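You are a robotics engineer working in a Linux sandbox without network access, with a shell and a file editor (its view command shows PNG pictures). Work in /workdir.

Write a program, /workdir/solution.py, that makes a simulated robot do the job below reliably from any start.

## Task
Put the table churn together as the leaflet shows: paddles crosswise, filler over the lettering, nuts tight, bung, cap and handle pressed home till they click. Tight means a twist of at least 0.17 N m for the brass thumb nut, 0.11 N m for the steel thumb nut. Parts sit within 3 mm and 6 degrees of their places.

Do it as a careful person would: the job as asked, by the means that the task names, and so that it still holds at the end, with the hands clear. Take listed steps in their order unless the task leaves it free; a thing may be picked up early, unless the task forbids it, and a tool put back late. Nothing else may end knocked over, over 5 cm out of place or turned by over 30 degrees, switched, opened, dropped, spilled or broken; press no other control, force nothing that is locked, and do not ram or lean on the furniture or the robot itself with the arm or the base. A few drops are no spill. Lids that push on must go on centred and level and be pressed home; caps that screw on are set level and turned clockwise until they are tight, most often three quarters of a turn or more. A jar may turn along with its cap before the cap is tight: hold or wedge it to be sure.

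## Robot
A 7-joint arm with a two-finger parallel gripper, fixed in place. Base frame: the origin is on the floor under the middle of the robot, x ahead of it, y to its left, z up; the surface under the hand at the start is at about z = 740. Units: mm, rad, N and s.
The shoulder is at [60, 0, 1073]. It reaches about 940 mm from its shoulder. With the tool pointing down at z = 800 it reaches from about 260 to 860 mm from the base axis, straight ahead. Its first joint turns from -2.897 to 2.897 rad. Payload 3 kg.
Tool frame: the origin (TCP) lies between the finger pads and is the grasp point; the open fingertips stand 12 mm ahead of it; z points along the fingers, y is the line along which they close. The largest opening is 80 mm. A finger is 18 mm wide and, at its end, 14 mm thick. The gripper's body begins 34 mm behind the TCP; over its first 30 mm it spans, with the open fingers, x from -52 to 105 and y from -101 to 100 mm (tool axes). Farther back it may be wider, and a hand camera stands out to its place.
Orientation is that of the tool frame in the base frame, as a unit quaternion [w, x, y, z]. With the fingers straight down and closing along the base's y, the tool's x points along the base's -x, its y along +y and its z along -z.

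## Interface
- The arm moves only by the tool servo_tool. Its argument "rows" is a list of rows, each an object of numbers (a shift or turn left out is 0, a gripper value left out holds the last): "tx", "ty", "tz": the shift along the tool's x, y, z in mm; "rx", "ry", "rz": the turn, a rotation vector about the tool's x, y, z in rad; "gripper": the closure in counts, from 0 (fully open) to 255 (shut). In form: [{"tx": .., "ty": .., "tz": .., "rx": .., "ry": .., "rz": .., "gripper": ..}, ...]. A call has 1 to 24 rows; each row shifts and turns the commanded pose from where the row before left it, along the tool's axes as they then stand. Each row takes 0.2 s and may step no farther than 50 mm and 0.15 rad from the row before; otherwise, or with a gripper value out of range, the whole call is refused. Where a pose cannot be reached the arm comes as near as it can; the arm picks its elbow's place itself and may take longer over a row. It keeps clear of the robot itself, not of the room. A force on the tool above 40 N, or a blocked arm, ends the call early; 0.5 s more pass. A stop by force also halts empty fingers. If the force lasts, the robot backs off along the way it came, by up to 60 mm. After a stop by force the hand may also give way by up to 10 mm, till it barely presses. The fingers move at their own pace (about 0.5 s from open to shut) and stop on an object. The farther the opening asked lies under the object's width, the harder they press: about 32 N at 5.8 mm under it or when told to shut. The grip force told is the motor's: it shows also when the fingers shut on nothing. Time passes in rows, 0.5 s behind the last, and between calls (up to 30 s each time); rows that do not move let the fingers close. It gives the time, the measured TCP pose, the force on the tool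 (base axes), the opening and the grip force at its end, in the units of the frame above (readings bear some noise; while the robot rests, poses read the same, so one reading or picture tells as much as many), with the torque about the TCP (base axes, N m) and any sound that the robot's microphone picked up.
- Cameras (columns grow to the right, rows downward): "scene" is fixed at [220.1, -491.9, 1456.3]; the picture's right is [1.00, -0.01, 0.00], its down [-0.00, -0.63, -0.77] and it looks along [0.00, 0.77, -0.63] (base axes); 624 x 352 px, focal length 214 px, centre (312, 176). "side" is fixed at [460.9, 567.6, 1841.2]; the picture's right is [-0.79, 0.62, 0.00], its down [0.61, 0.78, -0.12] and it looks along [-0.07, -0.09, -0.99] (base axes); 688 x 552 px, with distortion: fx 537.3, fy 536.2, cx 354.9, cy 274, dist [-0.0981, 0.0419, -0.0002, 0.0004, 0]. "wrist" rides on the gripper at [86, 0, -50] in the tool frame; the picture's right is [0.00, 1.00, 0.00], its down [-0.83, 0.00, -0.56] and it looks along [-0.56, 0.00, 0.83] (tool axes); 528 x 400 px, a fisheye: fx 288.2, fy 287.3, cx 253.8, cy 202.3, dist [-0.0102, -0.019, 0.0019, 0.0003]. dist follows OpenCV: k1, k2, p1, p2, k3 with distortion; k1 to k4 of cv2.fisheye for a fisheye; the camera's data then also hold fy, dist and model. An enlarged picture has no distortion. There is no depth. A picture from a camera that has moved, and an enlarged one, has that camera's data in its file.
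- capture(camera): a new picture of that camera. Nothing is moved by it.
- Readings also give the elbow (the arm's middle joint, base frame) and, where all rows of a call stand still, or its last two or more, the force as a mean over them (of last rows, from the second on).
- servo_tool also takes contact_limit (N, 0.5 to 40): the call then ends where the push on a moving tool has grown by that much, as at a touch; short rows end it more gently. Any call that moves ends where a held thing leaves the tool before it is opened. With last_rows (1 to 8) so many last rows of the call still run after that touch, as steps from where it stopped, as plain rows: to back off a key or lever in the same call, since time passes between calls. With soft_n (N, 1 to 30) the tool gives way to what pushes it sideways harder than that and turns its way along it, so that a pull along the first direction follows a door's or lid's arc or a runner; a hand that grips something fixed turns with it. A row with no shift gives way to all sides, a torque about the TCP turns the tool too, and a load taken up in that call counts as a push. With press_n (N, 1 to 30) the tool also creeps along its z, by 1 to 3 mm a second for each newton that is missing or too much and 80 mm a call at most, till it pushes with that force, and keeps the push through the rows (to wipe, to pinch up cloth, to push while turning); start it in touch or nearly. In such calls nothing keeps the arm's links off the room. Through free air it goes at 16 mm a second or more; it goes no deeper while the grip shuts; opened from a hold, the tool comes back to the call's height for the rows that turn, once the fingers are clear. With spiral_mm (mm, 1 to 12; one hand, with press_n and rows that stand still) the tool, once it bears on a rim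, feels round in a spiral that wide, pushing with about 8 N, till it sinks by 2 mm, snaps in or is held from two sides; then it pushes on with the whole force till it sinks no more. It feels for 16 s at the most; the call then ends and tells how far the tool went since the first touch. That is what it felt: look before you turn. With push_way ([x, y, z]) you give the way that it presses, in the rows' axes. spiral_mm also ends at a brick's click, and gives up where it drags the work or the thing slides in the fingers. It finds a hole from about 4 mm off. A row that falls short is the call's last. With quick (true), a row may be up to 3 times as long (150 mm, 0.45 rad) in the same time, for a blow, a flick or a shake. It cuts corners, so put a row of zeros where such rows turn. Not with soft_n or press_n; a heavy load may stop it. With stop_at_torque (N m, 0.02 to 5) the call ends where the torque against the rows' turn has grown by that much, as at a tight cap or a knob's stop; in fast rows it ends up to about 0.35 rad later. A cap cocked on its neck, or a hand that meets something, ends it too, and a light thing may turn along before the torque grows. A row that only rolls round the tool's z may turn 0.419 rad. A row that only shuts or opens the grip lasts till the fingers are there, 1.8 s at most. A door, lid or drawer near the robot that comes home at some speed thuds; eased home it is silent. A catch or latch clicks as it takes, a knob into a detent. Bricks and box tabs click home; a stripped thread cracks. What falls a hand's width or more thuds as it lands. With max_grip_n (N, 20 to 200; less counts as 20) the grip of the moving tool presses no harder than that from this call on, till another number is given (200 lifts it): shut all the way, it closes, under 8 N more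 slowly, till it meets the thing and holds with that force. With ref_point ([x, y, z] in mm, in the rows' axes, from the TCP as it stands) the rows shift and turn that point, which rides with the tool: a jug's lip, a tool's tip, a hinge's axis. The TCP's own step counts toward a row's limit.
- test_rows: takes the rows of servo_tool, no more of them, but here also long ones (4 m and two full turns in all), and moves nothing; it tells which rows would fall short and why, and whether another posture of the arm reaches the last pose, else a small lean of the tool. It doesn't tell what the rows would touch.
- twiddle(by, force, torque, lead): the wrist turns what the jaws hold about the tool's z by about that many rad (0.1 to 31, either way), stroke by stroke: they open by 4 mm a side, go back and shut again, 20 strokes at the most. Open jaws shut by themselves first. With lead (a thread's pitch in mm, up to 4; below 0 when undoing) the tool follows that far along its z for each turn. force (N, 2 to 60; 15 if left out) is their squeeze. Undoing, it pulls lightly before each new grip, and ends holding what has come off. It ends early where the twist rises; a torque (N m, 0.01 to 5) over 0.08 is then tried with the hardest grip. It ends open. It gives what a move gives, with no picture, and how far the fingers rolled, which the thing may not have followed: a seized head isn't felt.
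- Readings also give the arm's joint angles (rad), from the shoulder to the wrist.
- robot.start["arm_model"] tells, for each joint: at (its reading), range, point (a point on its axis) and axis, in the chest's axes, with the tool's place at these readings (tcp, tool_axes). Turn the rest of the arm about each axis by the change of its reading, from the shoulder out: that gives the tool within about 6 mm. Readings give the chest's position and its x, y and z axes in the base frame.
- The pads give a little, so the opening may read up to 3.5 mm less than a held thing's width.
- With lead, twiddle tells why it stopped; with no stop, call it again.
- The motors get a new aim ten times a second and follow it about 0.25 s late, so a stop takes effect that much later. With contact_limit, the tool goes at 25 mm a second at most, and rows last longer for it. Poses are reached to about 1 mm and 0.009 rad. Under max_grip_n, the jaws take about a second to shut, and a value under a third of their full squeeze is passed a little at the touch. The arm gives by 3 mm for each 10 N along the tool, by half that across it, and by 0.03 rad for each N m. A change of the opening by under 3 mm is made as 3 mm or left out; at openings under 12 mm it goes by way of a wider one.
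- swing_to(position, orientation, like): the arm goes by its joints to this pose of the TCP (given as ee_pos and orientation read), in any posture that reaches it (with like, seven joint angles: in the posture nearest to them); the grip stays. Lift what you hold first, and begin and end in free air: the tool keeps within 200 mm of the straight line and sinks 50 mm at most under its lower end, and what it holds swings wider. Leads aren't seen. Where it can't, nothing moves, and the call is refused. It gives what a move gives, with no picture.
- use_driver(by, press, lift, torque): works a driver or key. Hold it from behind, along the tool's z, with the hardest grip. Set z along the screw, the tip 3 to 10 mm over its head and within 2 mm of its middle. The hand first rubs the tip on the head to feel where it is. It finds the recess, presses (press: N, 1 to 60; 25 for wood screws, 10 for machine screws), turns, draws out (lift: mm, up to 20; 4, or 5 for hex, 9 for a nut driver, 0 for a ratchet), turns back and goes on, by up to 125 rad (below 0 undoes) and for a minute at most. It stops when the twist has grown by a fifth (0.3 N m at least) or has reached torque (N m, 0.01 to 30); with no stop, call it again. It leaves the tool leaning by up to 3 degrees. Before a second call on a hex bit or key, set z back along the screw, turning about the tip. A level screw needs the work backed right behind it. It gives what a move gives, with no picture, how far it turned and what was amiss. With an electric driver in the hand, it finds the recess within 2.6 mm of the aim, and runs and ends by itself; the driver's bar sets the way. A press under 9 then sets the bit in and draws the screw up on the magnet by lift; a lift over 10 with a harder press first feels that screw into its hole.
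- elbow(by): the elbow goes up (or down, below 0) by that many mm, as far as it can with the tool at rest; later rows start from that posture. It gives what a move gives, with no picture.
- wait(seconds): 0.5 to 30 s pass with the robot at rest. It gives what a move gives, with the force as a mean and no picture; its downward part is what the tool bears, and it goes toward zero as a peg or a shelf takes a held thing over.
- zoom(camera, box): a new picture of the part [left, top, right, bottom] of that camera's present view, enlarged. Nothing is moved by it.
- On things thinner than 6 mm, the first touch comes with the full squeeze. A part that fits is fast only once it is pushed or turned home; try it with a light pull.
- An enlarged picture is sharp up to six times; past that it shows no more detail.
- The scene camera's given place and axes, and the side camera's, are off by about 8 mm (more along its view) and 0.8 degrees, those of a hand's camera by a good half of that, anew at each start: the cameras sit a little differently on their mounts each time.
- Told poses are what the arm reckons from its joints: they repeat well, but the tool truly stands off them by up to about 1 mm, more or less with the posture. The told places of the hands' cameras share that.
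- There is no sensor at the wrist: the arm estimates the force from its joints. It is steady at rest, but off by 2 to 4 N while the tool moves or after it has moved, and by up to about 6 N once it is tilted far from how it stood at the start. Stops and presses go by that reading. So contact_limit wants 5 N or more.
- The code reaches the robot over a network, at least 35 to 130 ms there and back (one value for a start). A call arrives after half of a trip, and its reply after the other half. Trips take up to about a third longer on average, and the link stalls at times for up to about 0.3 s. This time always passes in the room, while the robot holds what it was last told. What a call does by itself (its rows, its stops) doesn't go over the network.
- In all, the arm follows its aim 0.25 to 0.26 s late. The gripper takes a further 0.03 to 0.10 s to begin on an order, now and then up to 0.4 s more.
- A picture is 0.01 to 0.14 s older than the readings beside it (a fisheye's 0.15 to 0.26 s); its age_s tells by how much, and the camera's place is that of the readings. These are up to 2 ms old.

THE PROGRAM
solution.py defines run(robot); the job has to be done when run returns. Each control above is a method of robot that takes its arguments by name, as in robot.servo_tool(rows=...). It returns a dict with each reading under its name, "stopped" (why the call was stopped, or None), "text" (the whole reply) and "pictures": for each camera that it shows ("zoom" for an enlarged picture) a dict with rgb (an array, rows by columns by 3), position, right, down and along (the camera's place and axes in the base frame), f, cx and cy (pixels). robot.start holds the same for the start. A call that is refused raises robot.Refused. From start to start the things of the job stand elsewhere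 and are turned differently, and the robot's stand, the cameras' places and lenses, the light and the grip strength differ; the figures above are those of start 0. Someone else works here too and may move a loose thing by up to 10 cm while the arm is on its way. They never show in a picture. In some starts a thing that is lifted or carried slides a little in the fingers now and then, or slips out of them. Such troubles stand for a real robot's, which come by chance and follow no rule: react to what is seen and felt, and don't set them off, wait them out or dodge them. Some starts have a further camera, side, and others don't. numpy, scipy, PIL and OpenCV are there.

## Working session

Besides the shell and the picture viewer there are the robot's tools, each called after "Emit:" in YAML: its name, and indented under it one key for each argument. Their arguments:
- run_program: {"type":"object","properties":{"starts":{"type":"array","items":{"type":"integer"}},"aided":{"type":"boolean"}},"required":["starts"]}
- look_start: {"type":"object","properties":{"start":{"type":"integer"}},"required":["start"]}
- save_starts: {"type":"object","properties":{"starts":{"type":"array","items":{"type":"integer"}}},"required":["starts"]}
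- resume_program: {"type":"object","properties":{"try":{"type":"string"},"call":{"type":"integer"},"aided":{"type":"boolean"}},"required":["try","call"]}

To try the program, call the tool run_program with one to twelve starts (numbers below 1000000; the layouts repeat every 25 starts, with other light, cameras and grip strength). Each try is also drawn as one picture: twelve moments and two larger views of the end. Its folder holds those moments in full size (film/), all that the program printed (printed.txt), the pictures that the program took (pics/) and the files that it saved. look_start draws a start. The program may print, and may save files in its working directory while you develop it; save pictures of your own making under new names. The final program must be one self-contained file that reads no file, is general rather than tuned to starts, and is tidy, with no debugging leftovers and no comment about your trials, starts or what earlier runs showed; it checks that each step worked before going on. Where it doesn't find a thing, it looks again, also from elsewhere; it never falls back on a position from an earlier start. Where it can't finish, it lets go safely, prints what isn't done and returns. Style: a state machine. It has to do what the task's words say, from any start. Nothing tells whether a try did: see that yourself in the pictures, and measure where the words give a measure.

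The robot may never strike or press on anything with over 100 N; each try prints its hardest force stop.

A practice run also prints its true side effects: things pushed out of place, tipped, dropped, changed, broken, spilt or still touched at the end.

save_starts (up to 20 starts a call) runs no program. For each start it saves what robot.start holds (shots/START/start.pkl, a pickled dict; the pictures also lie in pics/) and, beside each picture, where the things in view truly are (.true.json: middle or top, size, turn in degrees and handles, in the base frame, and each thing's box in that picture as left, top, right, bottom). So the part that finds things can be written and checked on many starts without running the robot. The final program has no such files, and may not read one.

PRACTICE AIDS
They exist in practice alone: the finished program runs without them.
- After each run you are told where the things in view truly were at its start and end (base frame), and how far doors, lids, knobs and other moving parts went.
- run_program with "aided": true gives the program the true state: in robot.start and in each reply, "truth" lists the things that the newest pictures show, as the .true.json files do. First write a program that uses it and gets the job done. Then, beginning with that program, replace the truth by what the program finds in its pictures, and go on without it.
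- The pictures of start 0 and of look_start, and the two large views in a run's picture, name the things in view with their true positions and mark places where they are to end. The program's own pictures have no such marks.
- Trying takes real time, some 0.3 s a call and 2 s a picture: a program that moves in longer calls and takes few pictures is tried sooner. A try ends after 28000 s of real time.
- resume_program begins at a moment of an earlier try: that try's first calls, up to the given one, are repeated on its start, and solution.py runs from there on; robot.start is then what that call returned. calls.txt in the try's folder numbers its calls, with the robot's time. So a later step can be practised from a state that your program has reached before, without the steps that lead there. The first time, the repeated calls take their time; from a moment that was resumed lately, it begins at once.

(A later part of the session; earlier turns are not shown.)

View /workdir/pics/m.png

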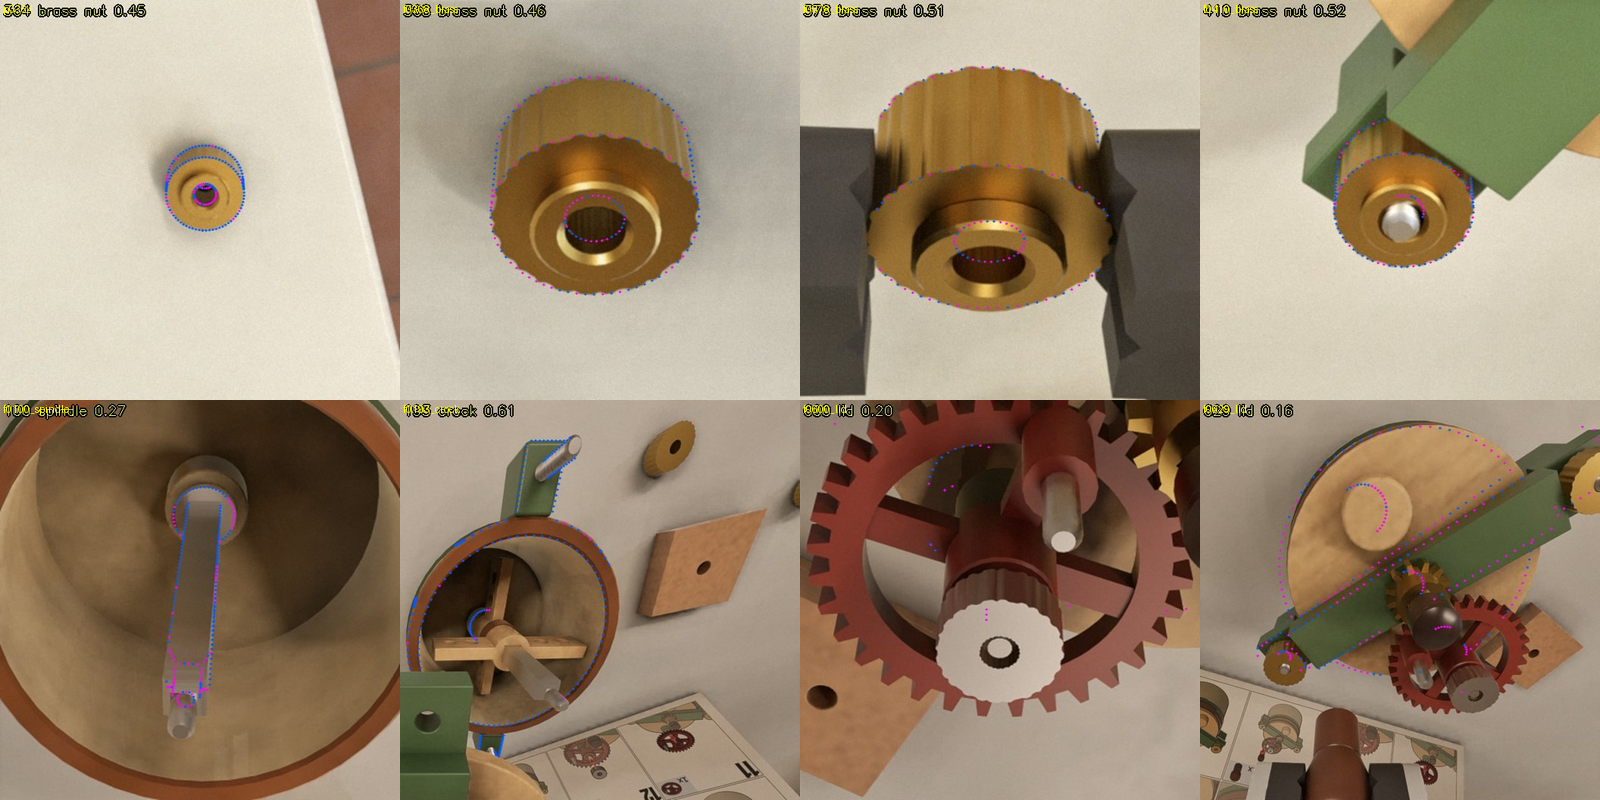

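```bash
cd /workdir; ls; ls src dev runs; wc -l src/*.py
```

```text
chk.py
dev
mont.py
pics
runs
shots
solution.py
src
start0
summ.py
dev:
base0.py
build.py
cheat.py
corr5.npy
corr5_bak.npy
dbg.py
e1.py
e2.py
e3.py
e4.py
e5.py
e6.py
e7.py
e8.py
ed.py
falls.py
lay.py
lib.py
m1.py
m10.py
m11.py
m2.py
m3.py
m4.py
m5.py
m6.py
m7.py
m8.py
m9.py
meas_lib.py
mount0.npy
mount_009_start0.npy
mount_009_start8.npy
plan.py
qs.py
real.py
t1.py
t2.py
t3.py
t4.py
t5.py
tu1.py
tu2.py
tune.py
views.py
w1.py
w2.py
x1.py
x2.py
x3.py
x4.py
x5.py
x6.py

runs:
003_start0
004_start0
005_start0
006_start0
007_start0
008_start0
009_start0
009_start8
010_start0
011_start0
012_start0
013_start0
014_start0
015_start0
016_start0
017_start0
018_start0
019_start0
020_start0
021_start0
022_start0
023_start0
024_start0
025_start1
025_start2
025_start3
025_start4
025_start5
025_start6
026_start3
026_start4
026_start6

src:
p0_base.py
p1_shapes.py
p2_vision.py
p3_arm.py
p4_parts.py
p5_table.py
p6_job.py
  103 src/p0_base.py
  299 src/p1_shapes.py
  198 src/p2_vision.py
  241 src/p3_arm.py
  113 src/p4_parts.py
  146 src/p5_table.py
  684 src/p6_job.py
 1784 total
```

```bash
cd /workdir/src; cat p0_base.py p1_shapes.py
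```

```text
"""Puts the table churn together in the leaflet's order, with the wrist camera as the only eye.

Every part has an edge model that is fitted to enlarged pictures: on the table, in the hand and
on the churn.  A state machine takes each part through find, pick, mount, secure and check.
Units are mm, rad, N and s.  A pose is a 4 x 4 matrix; a part's z axis points up when it is mounted.
"""
import copy
from contextlib import suppress
from dataclasses import dataclass, field
from enum import Enum, auto
from functools import lru_cache
from itertools import islice

import cv2
import numpy as np
from scipy.ndimage import gaussian_filter1d
from scipy.optimize import linear_sum_assignment
from scipy.spatial.transform import Rotation

TABLE = 740.0
X, Y, Z = np.eye(3)
QUARTER = np.pi / 2


class Trouble(Exception):
    """A step didn't go as planned."""


# ---------------------------------------------------------------- poses

def rotation(vector):
    return cv2.Rodrigues(np.asarray(vector, float))[0]


def rotation_vector(axes):
    return cv2.Rodrigues(np.ascontiguousarray(axes))[0].ravel()


def squared_up(axes):
    """The nearest true rotation."""
    u, _, vt = np.linalg.svd(np.asarray(axes, float))
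    return u @ vt


def pose(place=(0, 0, 0), axes=np.eye(3)):
    result = np.eye(4)
    result[:3, :3], result[:3, 3] = axes, place
    return result


def turn(axis, angle):
    return pose(axes=rotation(axis * angle))


def standing(place, yaw):
    return pose(place, rotation(Z * yaw))


def inverse(frame):
    return pose(-frame[:3, 3] @ frame[:3, :3], frame[:3, :3].T)


def apply(frame, points):
    return np.asarray(points, float) @ frame[:3, :3].T + frame[:3, 3]


def shifted(frame, shift):
    return pose(frame[:3, 3] + shift, frame[:3, :3])


def spun(frame, angle):
    """The frame turned about the vertical through its origin."""
    return pose(frame[:3, 3], rotation(Z * angle) @ frame[:3, :3])


def yaw_of(frame):
    return np.arctan2(frame[1, 0] - frame[0, 1], frame[0, 0] + frame[1, 1])


def tilt_of(frame):
    return np.arccos(np.clip(frame[2, 2], -1, 1))


def wrapped(angle, period=2 * np.pi):
    return (angle + period / 2) % period - period / 2


def unit(vector):
    return vector / (np.linalg.norm(vector, axis=-1, keepdims=True) + 1e-12)


def heading(angle):
    return np.array([np.cos(angle), np.sin(angle), 0.0])


def around(count, span=2 * np.pi):
    return np.arange(count) * span / count


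def spaced(low, high, pitch):
    return np.linspace(low, high, int(np.ceil(abs(high - low) / pitch)) + 1)


# ---------------------------------------------------------------- shapes

@dataclass
class Block:
    """A box along the shape's axes, with the bores that go through it."""
    x: tuple
    y: tuple
    z: tuple
    bores: tuple = ()

    def crossing(self, start, way, grow):
        low, high = np.array([self.x, self.y, self.z], float).T
        a, b = (low - grow - start) / way, (high + grow - start) / way
        return np.minimum(a, b).max(1), np.maximum(a, b).min(1)

    def points(self):
        sides = [spaced(*side, 5) for side in (self.x, self.y, self.z)]
        return np.stack(np.meshgrid(*sides), -1).reshape(-1, 3)


@dataclass
class Round:
    """An upright cylinder, with the bores that go through it."""
    radius: float
    z: tuple
    x: float = 0.0
    y: float = 0.0
    bores: tuple = ()

    def crossing(self, start, way, grow):
        offset, flat = start[:, :2] - (self.x, self.y), way[:, :2]
        speed = (flat ** 2).sum(1)
        middle = -(offset * flat).sum(1) / speed
        half = np.sqrt(np.maximum(middle ** 2 - ((offset ** 2).sum(1) - (self.radius + grow) ** 2) / speed, 0))
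        a, b = (self.z[0] - grow - start[:, 2]) / way[:, 2], (self.z[1] + grow - start[:, 2]) / way[:, 2]
        return np.maximum(middle - half, np.minimum(a, b)), np.minimum(middle + half, np.maximum(a, b))

    def points(self):
        inner = max([b.radius for b in self.bores if isinstance(b, Round) and b.x == b.y == 0], default=0)
        return np.array([(self.x + r * np.cos(a), self.y + r * np.sin(a), z)
                         for r in spaced(inner, self.radius, 8) for a in around(int(1.6 * r) + 6)
                         for z in spaced(*self.z, 8)])


class Shape:
    """A thing's creases and curved skins, which show as edges, and the solids that fill it."""

    def __init__(self, pitch, *solids):
        self.pitch, self.solids, self.skins = pitch, solids, []
        self.creases, self.tangents = np.zeros((0, 3)), np.zeros((0, 3))
        self.cloud = np.vstack([solid.points() for solid in solids])
        self.low, self.high = self.cloud.min(0), self.cloud.max(0)
        self.middle = (self.low + self.high) / 2
        body = solids[0].points()
        radius = (body[:, 0].max() + max(body[:, 0].max() / 2, np.hypot(*body[:, :2].T).min())) / 2
        self.patch = np.array([radius * heading(a) + (body[:, 2].max() - 1) * Z for a in around(24)])

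    def _add(self, points, tangents):
        self.creases = np.vstack([self.creases, points])
        self.tangents = np.vstack([self.tangents, np.broadcast_to(tangents, points.shape)])

    def ring(self, radius, z, x=0.0, y=0.0, plane=(X, Y)):
        angles = around(max(16, int(2 * np.pi * radius / self.pitch)))[:, None]
        cos, sin = np.cos(angles), np.sin(angles)
        self._add((x, y, z) + radius * (cos * plane[0] + sin * plane[1]), cos * plane[1] - sin * plane[0])

    def line(self, *corners):
        for a, b in zip(np.array(corners[:-1], float), np.array(corners[1:], float)):
            count = max(2, round(np.linalg.norm(b - a) / self.pitch))
            self._add(a + (np.arange(count)[:, None] + 1) / (count + 1) * (b - a), unit(b - a))

    def square(self, half, z):
        self.line(*[(a * half, b * half, z) for a, b in ((1, 1), (-1, 1), (-1, -1), (1, -1), (1, 1))])

    def skin(self, *profile, x=0.0, y=0.0):
        """A smooth surface of revolution through the (radius, z) points, which run upward."""
        rows = []
        for a, b in zip(np.array(profile[:-1], float), np.array(profile[1:], float)):
            count, way = max(1, round(np.linalg.norm(b - a) / self.pitch)), unit(b - a)
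            rows += [(*(a + (i + 1) / count * (b - a)), way[1], -way[0]) for i in range(count)]
        radius, z, outward, upward = np.array(rows).T[:, :, None, None]
        ways = np.array([heading(a) for a in around(int(np.clip(2 * np.pi * radius.max() / self.pitch, 48, 96)))])
        self.skins.append(((x, y, 0) + radius * ways + z * Z, outward * ways + upward * Z))

    def edges(self, eye):
        """Points and tangents of the creases and of the skins' outlines as seen from the eye."""
        points, tangents = [self.creases], [self.tangents]
        for places, normals in self.skins:
            facing = (unit(eye - places) * normals).sum(2)
            flank, crest = np.zeros((2, *facing.shape), bool)
            for step in (1, -1):
                beside = np.roll(facing, step, 1)
                flank |= (facing * beside < 0) & (abs(facing) <= abs(beside))
            crest[:-1] = facing[:-1] * facing[1:] < 0
            points += [places[flank], places[crest]]
            tangents += [unit(np.cross(normals[flank], eye - places[flank])), unit(np.cross(normals[crest], Z))]
        return np.vstack(points), np.vstack(tangents)

    def hides(self, points, eye, grow):
        """Which of the points this shape, grown by so much, hides from the eye."""
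        way = unit(eye - points) + 1e-9
        far = np.linalg.norm(eye - points, axis=1)
        hidden = np.zeros(len(points), bool)
        for solid in self.solids:
            enter, leave = solid.crossing(points, way, grow)
            enter, leave = np.maximum(enter, 0), np.minimum(leave, far)
            length = leave - enter
            for bore in solid.bores:
                a, b = bore.crossing(points, way, -grow)
                length -= np.maximum(np.minimum(b, leave) - np.maximum(a, enter), 0)
            hidden |= length > 0.01
        return hidden


THROUGH = (-50, 200)
SQUARE_BORE = Block((-5.4, 5.4), (-5.4, 5.4), THROUGH)
STUD_X, STUD_TOP, RIM, BEARING_TOP = 78.0, 128.0, 98.2, 25.8
SPINDLE_LENGTH, FLANGE = 152.0, (18.5, 21.5)
BAR_TOP, LUG_TOP, DISC_TOP, FILLER_Y, POST_Y, POST_BOSS, POST_TOP = 21.7, 11.6, 7.6, -37.2, 46.0, 22.0, 53.0
WHEEL_HUB, CRANK_X, CRANK_BOSS, CRANK_TOP = 19.7, 27.6, 24.0, 40.0


def crock_shape():
    lugs = [Block(x, (-8.8, 8.8), (72, 98.4)) for x in ((-87.6, -62), (62, 87.6))]
    studs = [Round(2.95, (98, STUD_TOP - 0.7), x) for x in (-STUD_X, STUD_X)]
    shape = Shape(4, Round(62.5, (0, RIM), bores=(Round(56, THROUGH),)), Round(12.75, (0, BEARING_TOP)), *lugs, *studs)
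    shape.ring(56, RIM)
    shape.skin((63, 88), (63, 96.4), (62.5, 97.7), (61.2, RIM), (58, RIM))
    shape.skin((63, 4), (63, 66))
    shape.pitch = 2
    shape.ring(12.75, BEARING_TOP)
    for side in (-1, 1):
        shape.line((side * 63, -8.6, 98.3), (side * 87.4, -8.6, 98.3), (side * 87.4, 8.6, 98.3), (side * 63, 8.6, 98.3))
        shape.skin((2.95, 101), (2.95, STUD_TOP - 2), x=side * STUD_X)
        for y in (-8.6, 8.6):
            shape.line((side * 87.4, y, 75), (side * 87.4, y, 97))
    return shape


def spindle_shape():
    shape = Shape(3, Round(4, (0, FLANGE[0])), Round(9.5, FLANGE), Block((-5, 5), (-5, 5), (21, 136)),
                  Block((-3, 3), (-3, 3), (135.5, 140)), Round(3, (139.5, 150.8)), Round(1.8, (150, SPINDLE_LENGTH)))
    corners = ((1, 1), (-1, 1), (-1, -1), (1, -1))
    for a, b in corners:
        shape.line((5 * a, 5 * b, 22), (5 * a, 5 * b, 136))
    shape.pitch = 1.2
    for a, b in corners:
        shape.line((5 * a, 5 * b, 136), (3 * a, 3 * b, 140))
    shape.square(3, 140)
    shape.ring(9.5, FLANGE[1])
    shape.ring(1.8, SPINDLE_LENGTH)
    shape.skin((3, 141), (3, 150.5))
    return shape


def paddle_shape():
    blades = [Block(x, (-3.95, 3.95), (0, 24)) for x in ((-50, -10), (10, 50))]
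    shape = Shape(2, Round(12, (0, 24), bores=(SQUARE_BORE,)), *blades)
    shape.ring(12, 24)
    shape.ring(12, 0)
    for side in (-1, 1):
        for z in (0, 24):
            shape.line((side * 12, -3.95, z), (side * 50, -3.95, z), (side * 50, 3.95, z), (side * 12, 3.95, z))
        for y in (-3.95, 3.95):
            shape.line((side * 50, y, 0), (side * 50, y, 24))
    shape.pitch = 1
    shape.square(5.4, 24)
    shape.square(5.4, 0)
    return shape


def collar_shape():
    shape = Shape(1.2, Round(12.9, (0, 14), bores=(Round(7.5, THROUGH),)))
    shape.skin((12.9, 1), (12.9, 13))
    for z, inward in ((0, 1), (14, -1)):
        shape.ring(12.8, z + 0.3 * inward)
        shape.ring(7.5, z + inward)
    return shape


def lid_shape():
    middle = Round(7.7, THROUGH)
    shape = Shape(4, Round(61.8, (0, DISC_TOP), bores=(middle, Round(11.3, THROUGH, y=FILLER_Y))),
                  Block((-66, 66), (-13, 13), (7, BAR_TOP), (middle,)),
                  Block((-90, -62), (-13, 13), (0, LUG_TOP)), Block((62, 90), (-13, 13), (0, LUG_TOP)),
                  Round(9, (7, POST_BOSS), y=POST_Y), Round(4, (21, 41), y=POST_Y), Round(2.9, (40, POST_TOP), y=POST_Y))
    shape.ring(61.8, DISC_TOP)
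    shape.line(*[(66 * a, 13 * b, BAR_TOP) for a, b in ((1, 1), (-1, 1), (-1, -1), (1, -1), (1, 1))])
    for side in (-1, 1):
        shape.line((-59, 13 * side, DISC_TOP), (59, 13 * side, DISC_TOP))
        shape.line(*[(side * x, y, LUG_TOP) for x, y in ((66, -13), (90, -13), (90, 13), (66, 13))])
    shape.pitch = 1.6
    for side in (-1, 1):
        shape.ring(3.7, LUG_TOP, x=side * STUD_X)
    shape.ring(7.7, BAR_TOP)
    shape.ring(11.3, DISC_TOP, y=FILLER_Y)
    shape.ring(9, POST_BOSS, y=POST_Y)
    shape.ring(9, DISC_TOP, y=POST_Y)
    shape.skin((4, 24), (4, 40), y=POST_Y)
    shape.skin((2.9, 43), (2.9, 52), y=POST_Y)
    return shape


def nut_shape(radius, height):
    bore = (Round(3.28, THROUGH),)
    shape = Shape(1.0, Round(radius, (3, height), bores=bore), Round(6, (0, 3.5), bores=bore))
    shape.ring(radius, height)
    shape.ring(radius, 3)
    shape.skin((radius, 3.5), (radius, height - 0.5))
    shape.pitch = 0.6
    shape.ring(3.28, height)
    shape.ring(3.28, 0)
    shape.ring(6, 0)
    return shape


def bung_shape():
    shape = Shape(1.3, Round(13.9, (7.9, 23.4)), Round(9.42, (0, 8.4)))
    shape.ring(14.4, 7.9)
    shape.ring(9.42, 0)
    shape.skin((14.5, 8.4), (14.5, 22.45), (14.03, 23.53), (12.95, 24), (11.95, 24.01))
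    return shape


def pinion_shape():
    shape = Shape(1.0, Round(10.5, (0, 20), bores=(SQUARE_BORE,)), Round(11.5, (0, 7.9), bores=(SQUARE_BORE,)))
    shape.ring(10.5, 20)
    shape.square(5.4, 20)
    shape.square(5.4, 0)
    shape.skin((10.5, 9), (10.5, 19.5))
    for angle in around(12) + np.pi / 12:
        tooth = [(11.5, -1.5, 8), (14.4, -0.95, 8), (14.4, 0.95, 8), (11.5, 1.5, 8)]
        shape.line(*apply(turn(Z, angle), tooth))
    return shape


def cap_shape():
    shape = Shape(1.0, Round(9, (0, 13.6)), Round(4, (13, 16.5)))
    shape.ring(9, 0)
    shape.ring(9, 13.6)
    shape.skin((9, 0.5), (9, 13.1))
    return shape


def wheel_shape():
    spokes = Block((-26, 26), (-3.5, 3.5), (0, 5)), Block((-3.5, 3.5), (-26, 26), (0, 5))
    shape = Shape(1.8, Round(33, (0, 6.5), bores=(Round(25, THROUGH),)), Round(10, (0, WHEEL_HUB)), *spokes,
                  Block((9, 24), (-3.5, 3.5), (0, 13)), Round(6, (0, CRANK_BOSS), CRANK_X),
                  Round(3, (23, CRANK_TOP - 0.8), CRANK_X))
    shape.ring(25, 6.5)
    for angle in around(4)[1:]:
        for y in (-3.5, 3.5):
            shape.line(*apply(turn(Z, angle), [(10, y, 5), (24.5, y, 5)]))
    shape.pitch = 1.0
    shape.ring(9.7, WHEEL_HUB)
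    shape.ring(4.3, WHEEL_HUB)
    shape.ring(5.8, CRANK_BOSS, CRANK_X)
    shape.skin((6, 8), (6, CRANK_BOSS - 1), x=CRANK_X)
    shape.skin((3, CRANK_BOSS + 1), (3, CRANK_TOP - 1.5), x=CRANK_X)
    return shape


def handle_shape():
    shape = Shape(1.2, Round(8, (0, 22)), Round(9.2, (22, 39.5)), Round(10.45, (26.5, 36)), Round(6, (39, 41.5)))
    shape.skin((8, 1), (8, 18), (10.5, 26.5), (10.5, 36), (10.2, 37.6), (9.2, 39.3), (7.4, 40.8), (4.5, 41.7))
    shape.ring(7.8, 0.3)
    shape.ring(8, 18)
    return shape


def holder_shape():
    shape = Shape(3, Block((-30, 30), (-30, 30), (0, 18), (Round(4.5, THROUGH),)))
    shape.square(30, 18)
    shape.square(30, 0)
    return shape


def stud_shape():
    shape = Shape(0.8, Round(2.95, (-16, -0.7)))
    shape.skin((2.95, -14), (2.95, -1.5))
    return shape


@lru_cache(maxsize=None)
def hand_shape(opening):
    """The gripper and its camera in the tool frame, with the edges of the finger pads."""
    blocks = [Block((-22, 22), (-104, 104), (-48, -34)), Block((-33, 33), (-104, 104), (-100, -48))]
    for side in (-1, 1):
        for half, (near, far), z in ((9, (0, 14.5), (-5, 12)), (10, (7, 19), (-15, -5)), (10.5, (12, 27), (-34, -15))):
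            blocks.append(Block((-half, half), tuple(sorted(side * (opening / 2 + y) for y in (near, far))), z))
    shape = Shape(1.0, *blocks)
    for side in (-1, 1):
        face, back = side * opening / 2, side * (opening / 2 + 9.5)
        shape.line((9, back, -4), (9, back, 8))
        shape.line((9, face + side, 9.8), (9, back, 9.8))
        shape.line((-9, face + side * 1.5, -4.8), (-9, back - side * 2, -4.8))
    return shape
```

```bash
cd /workdir/src; cat p2_vision.py
```

```text
# ---------------------------------------------------------------- pictures and fitting

FREE, FIXED = 1e3, 1e-4
SURE = 0.42     # the agreement from which a fit is believed
ON_TABLE = (FREE, FREE, 0.3, FIXED, FIXED, 1.0)


class View:
    """An enlarged wrist picture with the tool's pose; the mount is shared and refined in place."""

    def __init__(self, picture, tool, opening, mount, load=None):
        self.image = picture['rgb'].astype(np.float32)
        self.focal, self.centre = picture['f'], np.array([picture['cx'], picture['cy']]) - 0.5
        self.tool, self.mount, self.hand = tool, mount, hand_shape(round(opening, 1))
        self.blinds = [(self.hand, tool)] + ([(load[0], tool @ load[1])] if load else [])
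        self._maps = {}

    @property
    def camera(self):
        return self.tool @ self.mount

    def project(self, points):
        seen = apply(inverse(self.camera), points)
        return seen[..., :2] / np.maximum(seen[..., 2:], 1.0) * self.focal + self.centre

    def on_level(self, pixels, z):
        flat = (np.asarray(pixels, float) - self.centre) / self.focal
        ways = np.concatenate([flat, np.ones_like(flat[..., :1])], -1) @ self.camera[:3, :3].T
        return self.camera[:3, 3] + ways * (z - self.camera[2, 3]) / ways[..., 2:]

    def scale(self, point):
        """Pixels to the millimetre at that point."""
        return self.focal / max(apply(inverse(self.camera), point)[2], 1.0)

    def shows(self, points, others=(), margin=4):
        pixels, eye = self.project(points), self.camera[:3, 3]
        shown = ((pixels > margin) & (pixels < np.array(self.image.shape[1::-1]) - margin)).all(1)
        for shape, frame in [*self.blinds, *others]:
            shown &= ~shape.hides(apply(inverse(frame), points), apply(inverse(frame), eye), 0.3)
        return shown

    def colours(self, pixels):
        pixels = np.atleast_3d(pixels.T).T.astype(np.float32)
        return cv2.remap(self.image, pixels[..., 0], pixels[..., 1], cv2.INTER_LINEAR, borderMode=cv2.BORDER_REPLICATE)

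    def edges(self, shape, frame, others=()):
        """The shape's visible edge points in the base frame, their pixels and their normals there."""
        eye = apply(inverse(frame), self.camera[:3, 3])
        local, tangents = shape.edges(eye)
        points = apply(frame, local)
        shown = shape is self.hand or self.shows(points, others) & ~shape.hides(local, eye, -0.15)
        points, tangents = points[shown].reshape(-1, 3), tangents[shown].reshape(-1, 3) @ frame[:3, :3].T
        pixels = self.project(points)
        along = unit(self.project(points + 0.1 * tangents) - pixels)
        return points, pixels, along[:, ::-1] * (-1, 1)

    def nearest_edges(self, pixels, normals, radius):
        """How far along each normal the picture's likeliest edge lies, and its strength from 0 to 1."""
        steps = np.arange(-np.ceil(radius) - 2, np.ceil(radius) + 2.1, 0.5)
        across, along = pixels[:, None] + normals[:, None] * steps[:, None], normals[:, None, ::-1] * (1, -1)
        profile = sum(self.colours(across + offset * along) for offset in (-2, -1, 0, 1, 2)) / 5
        slope = 2 * np.linalg.norm(gaussian_filter1d(profile, 1.6, axis=1, order=1), axis=2)
        before, here, after = slope[:, :-2], slope[:, 1:-1], slope[:, 2:]
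        strength = ((here >= before) & (here > after) & (here > 1.5)) * here / (here + 5)
        best = (strength * np.exp(-1.4 * (steps[1:-1] / radius) ** 2)).argmax(1)
        before, here, after, strength = (a[np.arange(len(best)), best] for a in (before, here, after, strength))
        return steps[1:-1][best] + np.clip(0.25 * (before - after) / (before - 2 * here + after - 1e-6), -0.5, 0.5), strength

    def edge_maps(self, slack):
        """For twelve directions of the normal: the strongest such edge within slack pixels."""
        if slack not in self._maps:
            smooth = cv2.GaussianBlur(self.image, (0, 0), 0.9)
            gx, gy = (cv2.Sobel(smooth, cv2.CV_32F, a, 1 - a, scale=1 / 8) for a in (1, 0))
            cos, sin = (gx * gx - gy * gy).sum(2), 2 * (gx * gy).sum(2)
            power = np.hypot(cos, sin) + 1e-6
            strength = power / (power + 25)
            disc = cv2.getStructuringElement(cv2.MORPH_ELLIPSE, (2 * slack + 1,) * 2)
            maps = [strength * np.maximum((cos * np.cos(a) + sin * np.sin(a)) / power, 0) ** 3 for a in around(12)]
            self._maps[slack] = np.array([cv2.blur(cv2.dilate(m.astype(np.float32), disc), (slack + 1 | 1,) * 2) for m in maps])
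        return self._maps[slack]

    def equations(self, shape, frame, others, radius, pivot):
        """Rows that tie a small shift and turn of the shape, in the pivot's axes, to the edges found."""
        points, pixels, normals = self.edges(shape, frame, others)
        if len(points) < 8:
            return np.zeros((0, 6)), np.zeros(0), np.zeros(0), 1.0
        offsets, strength = self.nearest_edges(pixels, normals, radius)
        seen = apply(inverse(self.camera), points)
        pull = np.c_[normals, -(normals * seen[:, :2]).sum(1) / seen[:, 2]] * self.focal / seen[:, 2:]
        pull = pull @ self.camera[:3, :3].T @ pivot[:3, :3]
        rows = np.c_[pull, np.cross(apply(inverse(pivot), points), pull)]
        return rows, offsets, strength, np.hypot(0.45, 0.08 * self.scale(points.mean(0)))


def solve(blocks, error, spread, radius):
    """The robust least-squares step for blocks of edge equations and a prior of that spread."""
    prior = 1 / np.asarray(spread, float) ** 2
    step = np.zeros(len(prior))
    for _ in range(5):
        matrix, vector = np.diag(prior), -prior * error
        for rows, offsets, strength, noise in blocks:
            weight = strength / (1 + ((offsets - rows @ step) / max(noise, radius / 4)) ** 2) / noise ** 2
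            weight = weight * min(1, 60 / max(len(rows), 1))
            matrix, vector = matrix + (rows.T * weight) @ rows, vector + (rows.T * weight) @ offsets
        step = np.linalg.solve(matrix, vector)
    return step


def nudge(pivot, step):
    return pivot @ pose(step[:3], rotation(step[3:])) @ inverse(pivot)


def departure(frame, prior, pivot):
    change = inverse(pivot) @ frame @ inverse(prior) @ pivot
    return np.r_[change[:3, 3], rotation_vector(change[:3, :3])]


def agreement(blocks):
    """The share of a model's edges that the pictures bear out."""
    hits = [strength * np.exp(-0.5 * (offsets / (1.6 * noise)) ** 2) for _, offsets, strength, noise in blocks]
    return sum(h.sum() for h in hits) / max(sum(map(len, hits)), 25)


def fit(views, shape, frame, spread, others=(), pivot=None, prior=None, radii=(6, 4, 3, 2)):
    """Refines a pose; spread tells how far it may shift and turn from the prior in the pivot's axes."""
    prior = frame if prior is None else prior
    pivot = pose(prior[:3, 3]) if pivot is None else pivot
    for radius in radii:
        blocks = [view.equations(shape, frame, others, radius, pivot) for view in views]
        frame = nudge(pivot, solve(blocks, departure(frame, prior, pivot), spread, radius)) @ frame
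    return frame, agreement([view.equations(shape, frame, others, 3, pivot) for view in views])


def search(view, shape, starts, reach, ways, others, count, cells=12):
    """The likeliest poses among the starts, each shifted by up to reach along the two ways."""
    scale = view.scale(apply(starts[0], shape.middle))
    pitch = max(min(reach / cells, 3.0), 1.5 / scale)
    maps = view.edge_maps(int(np.clip(round(0.6 * pitch * scale), 1, 8)))
    line = pitch * np.arange(-round(reach / pitch), round(reach / pitch) + 1)
    shifts = np.stack(np.meshgrid(line, line), -1).reshape(-1, 2) @ np.array(ways)
    found = []
    for start in starts:
        points, _, normals = view.edges(shape, start, others)
        if len(points) < 8:
            continue
        every = len(points) // 160 + 1
        bins = np.round(np.arctan2(normals[::every, 1], normals[::every, 0]) * 12 / np.pi).astype(int) % 12
        pixels = np.round(view.project(points[::every] + shifts[:, None])).astype(int)
        pixels = np.clip(pixels, 0, np.array(maps.shape[:0:-1]) - 1)
        scores = maps[bins, pixels[..., 1], pixels[..., 0]].mean(1)
        for _ in range(2):
            best = scores.argmax()
            found.append((scores[best], shifted(start, shifts[best])))
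            scores[np.linalg.norm(shifts - shifts[best], axis=1) < 2.5 * pitch] = -1
    return [frame for _, frame in sorted(found, key=lambda item: -item[0])[:count]]


def locate(views, shape, starts, reach, spread=ON_TABLE, others=(), ways=(X, Y), count=3, **options):
    """Searches the first view, fits in all of them and gives the best pose with its agreement."""
    guesses = search(views[0], shape, starts, reach, ways, others, count)
    fits = [fit(views, shape, guess, spread, others, **options) for guess in guesses]
    return max(fits, key=lambda item: item[1], default=(starts[0], 0.0))


def pad_view(views):
    """From pictures of one framing: the dark finger pads alone, with all that is lighter wiped out."""
    view = copy.copy(views[0])
    lightest = np.max([v.image for v in views], 0).mean(2, keepdims=True)
    view.image, view._maps = np.minimum(lightest, 0.75 * np.median(lightest)).repeat(3, 2), {}
    return view


def calibrate_on_pads(view):
    """Shifts the camera's mount till the finger pads show where they are."""
    starts = [shifted(view.tool, depth * view.camera[:3, 2]) for depth in spaced(-14, 14, 2)]
    hand, agreed = locate([view], view.hand, starts, 12, (FREE,) * 3 + (FIXED,) * 3, (), view.camera[:3, :2].T, 6, radii=(3, 2, 2))
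    if agreed > SURE:
        view.mount[:3, 3] -= apply(inverse(view.tool), hand[:3, 3])
    return agreed > SURE


def calibrate(views, pads, shape, frame):
    """Refines the camera's mount from views of one standing thing and of the finger pads."""
    mount, first, start = pads.mount, pads.mount.copy(), frame
    spread = (4, 4, 4, 0.015, 0.015, 0.015, FREE, FREE, 1.0, 0.002, 0.002, 1.0)
    for radius in (12, 9, 6, 4, 3, 2, 2):
        blocks, pivot = [], pose(start[:3, 3])
        for view in views:
            rows, *rest = view.equations(shape, frame, (), radius, pivot)
            blocks.append((np.c_[-view.equations(shape, frame, (), radius, view.camera)[0], rows], *rest))
        rows, *rest = pads.equations(pads.hand, pads.tool, (), min(radius, 4), pads.camera)
        blocks += [(np.c_[-rows, 0 * rows], *rest)] * 3
        step = solve(blocks, np.r_[departure(mount, first, first), departure(frame, start, pivot)], spread, radius)
        mount[:] = mount @ pose(step[:3], rotation(step[3:6]))
        frame = nudge(pivot, step[6:]) @ frame
    return frame, agreement(blocks[:len(views)])
```

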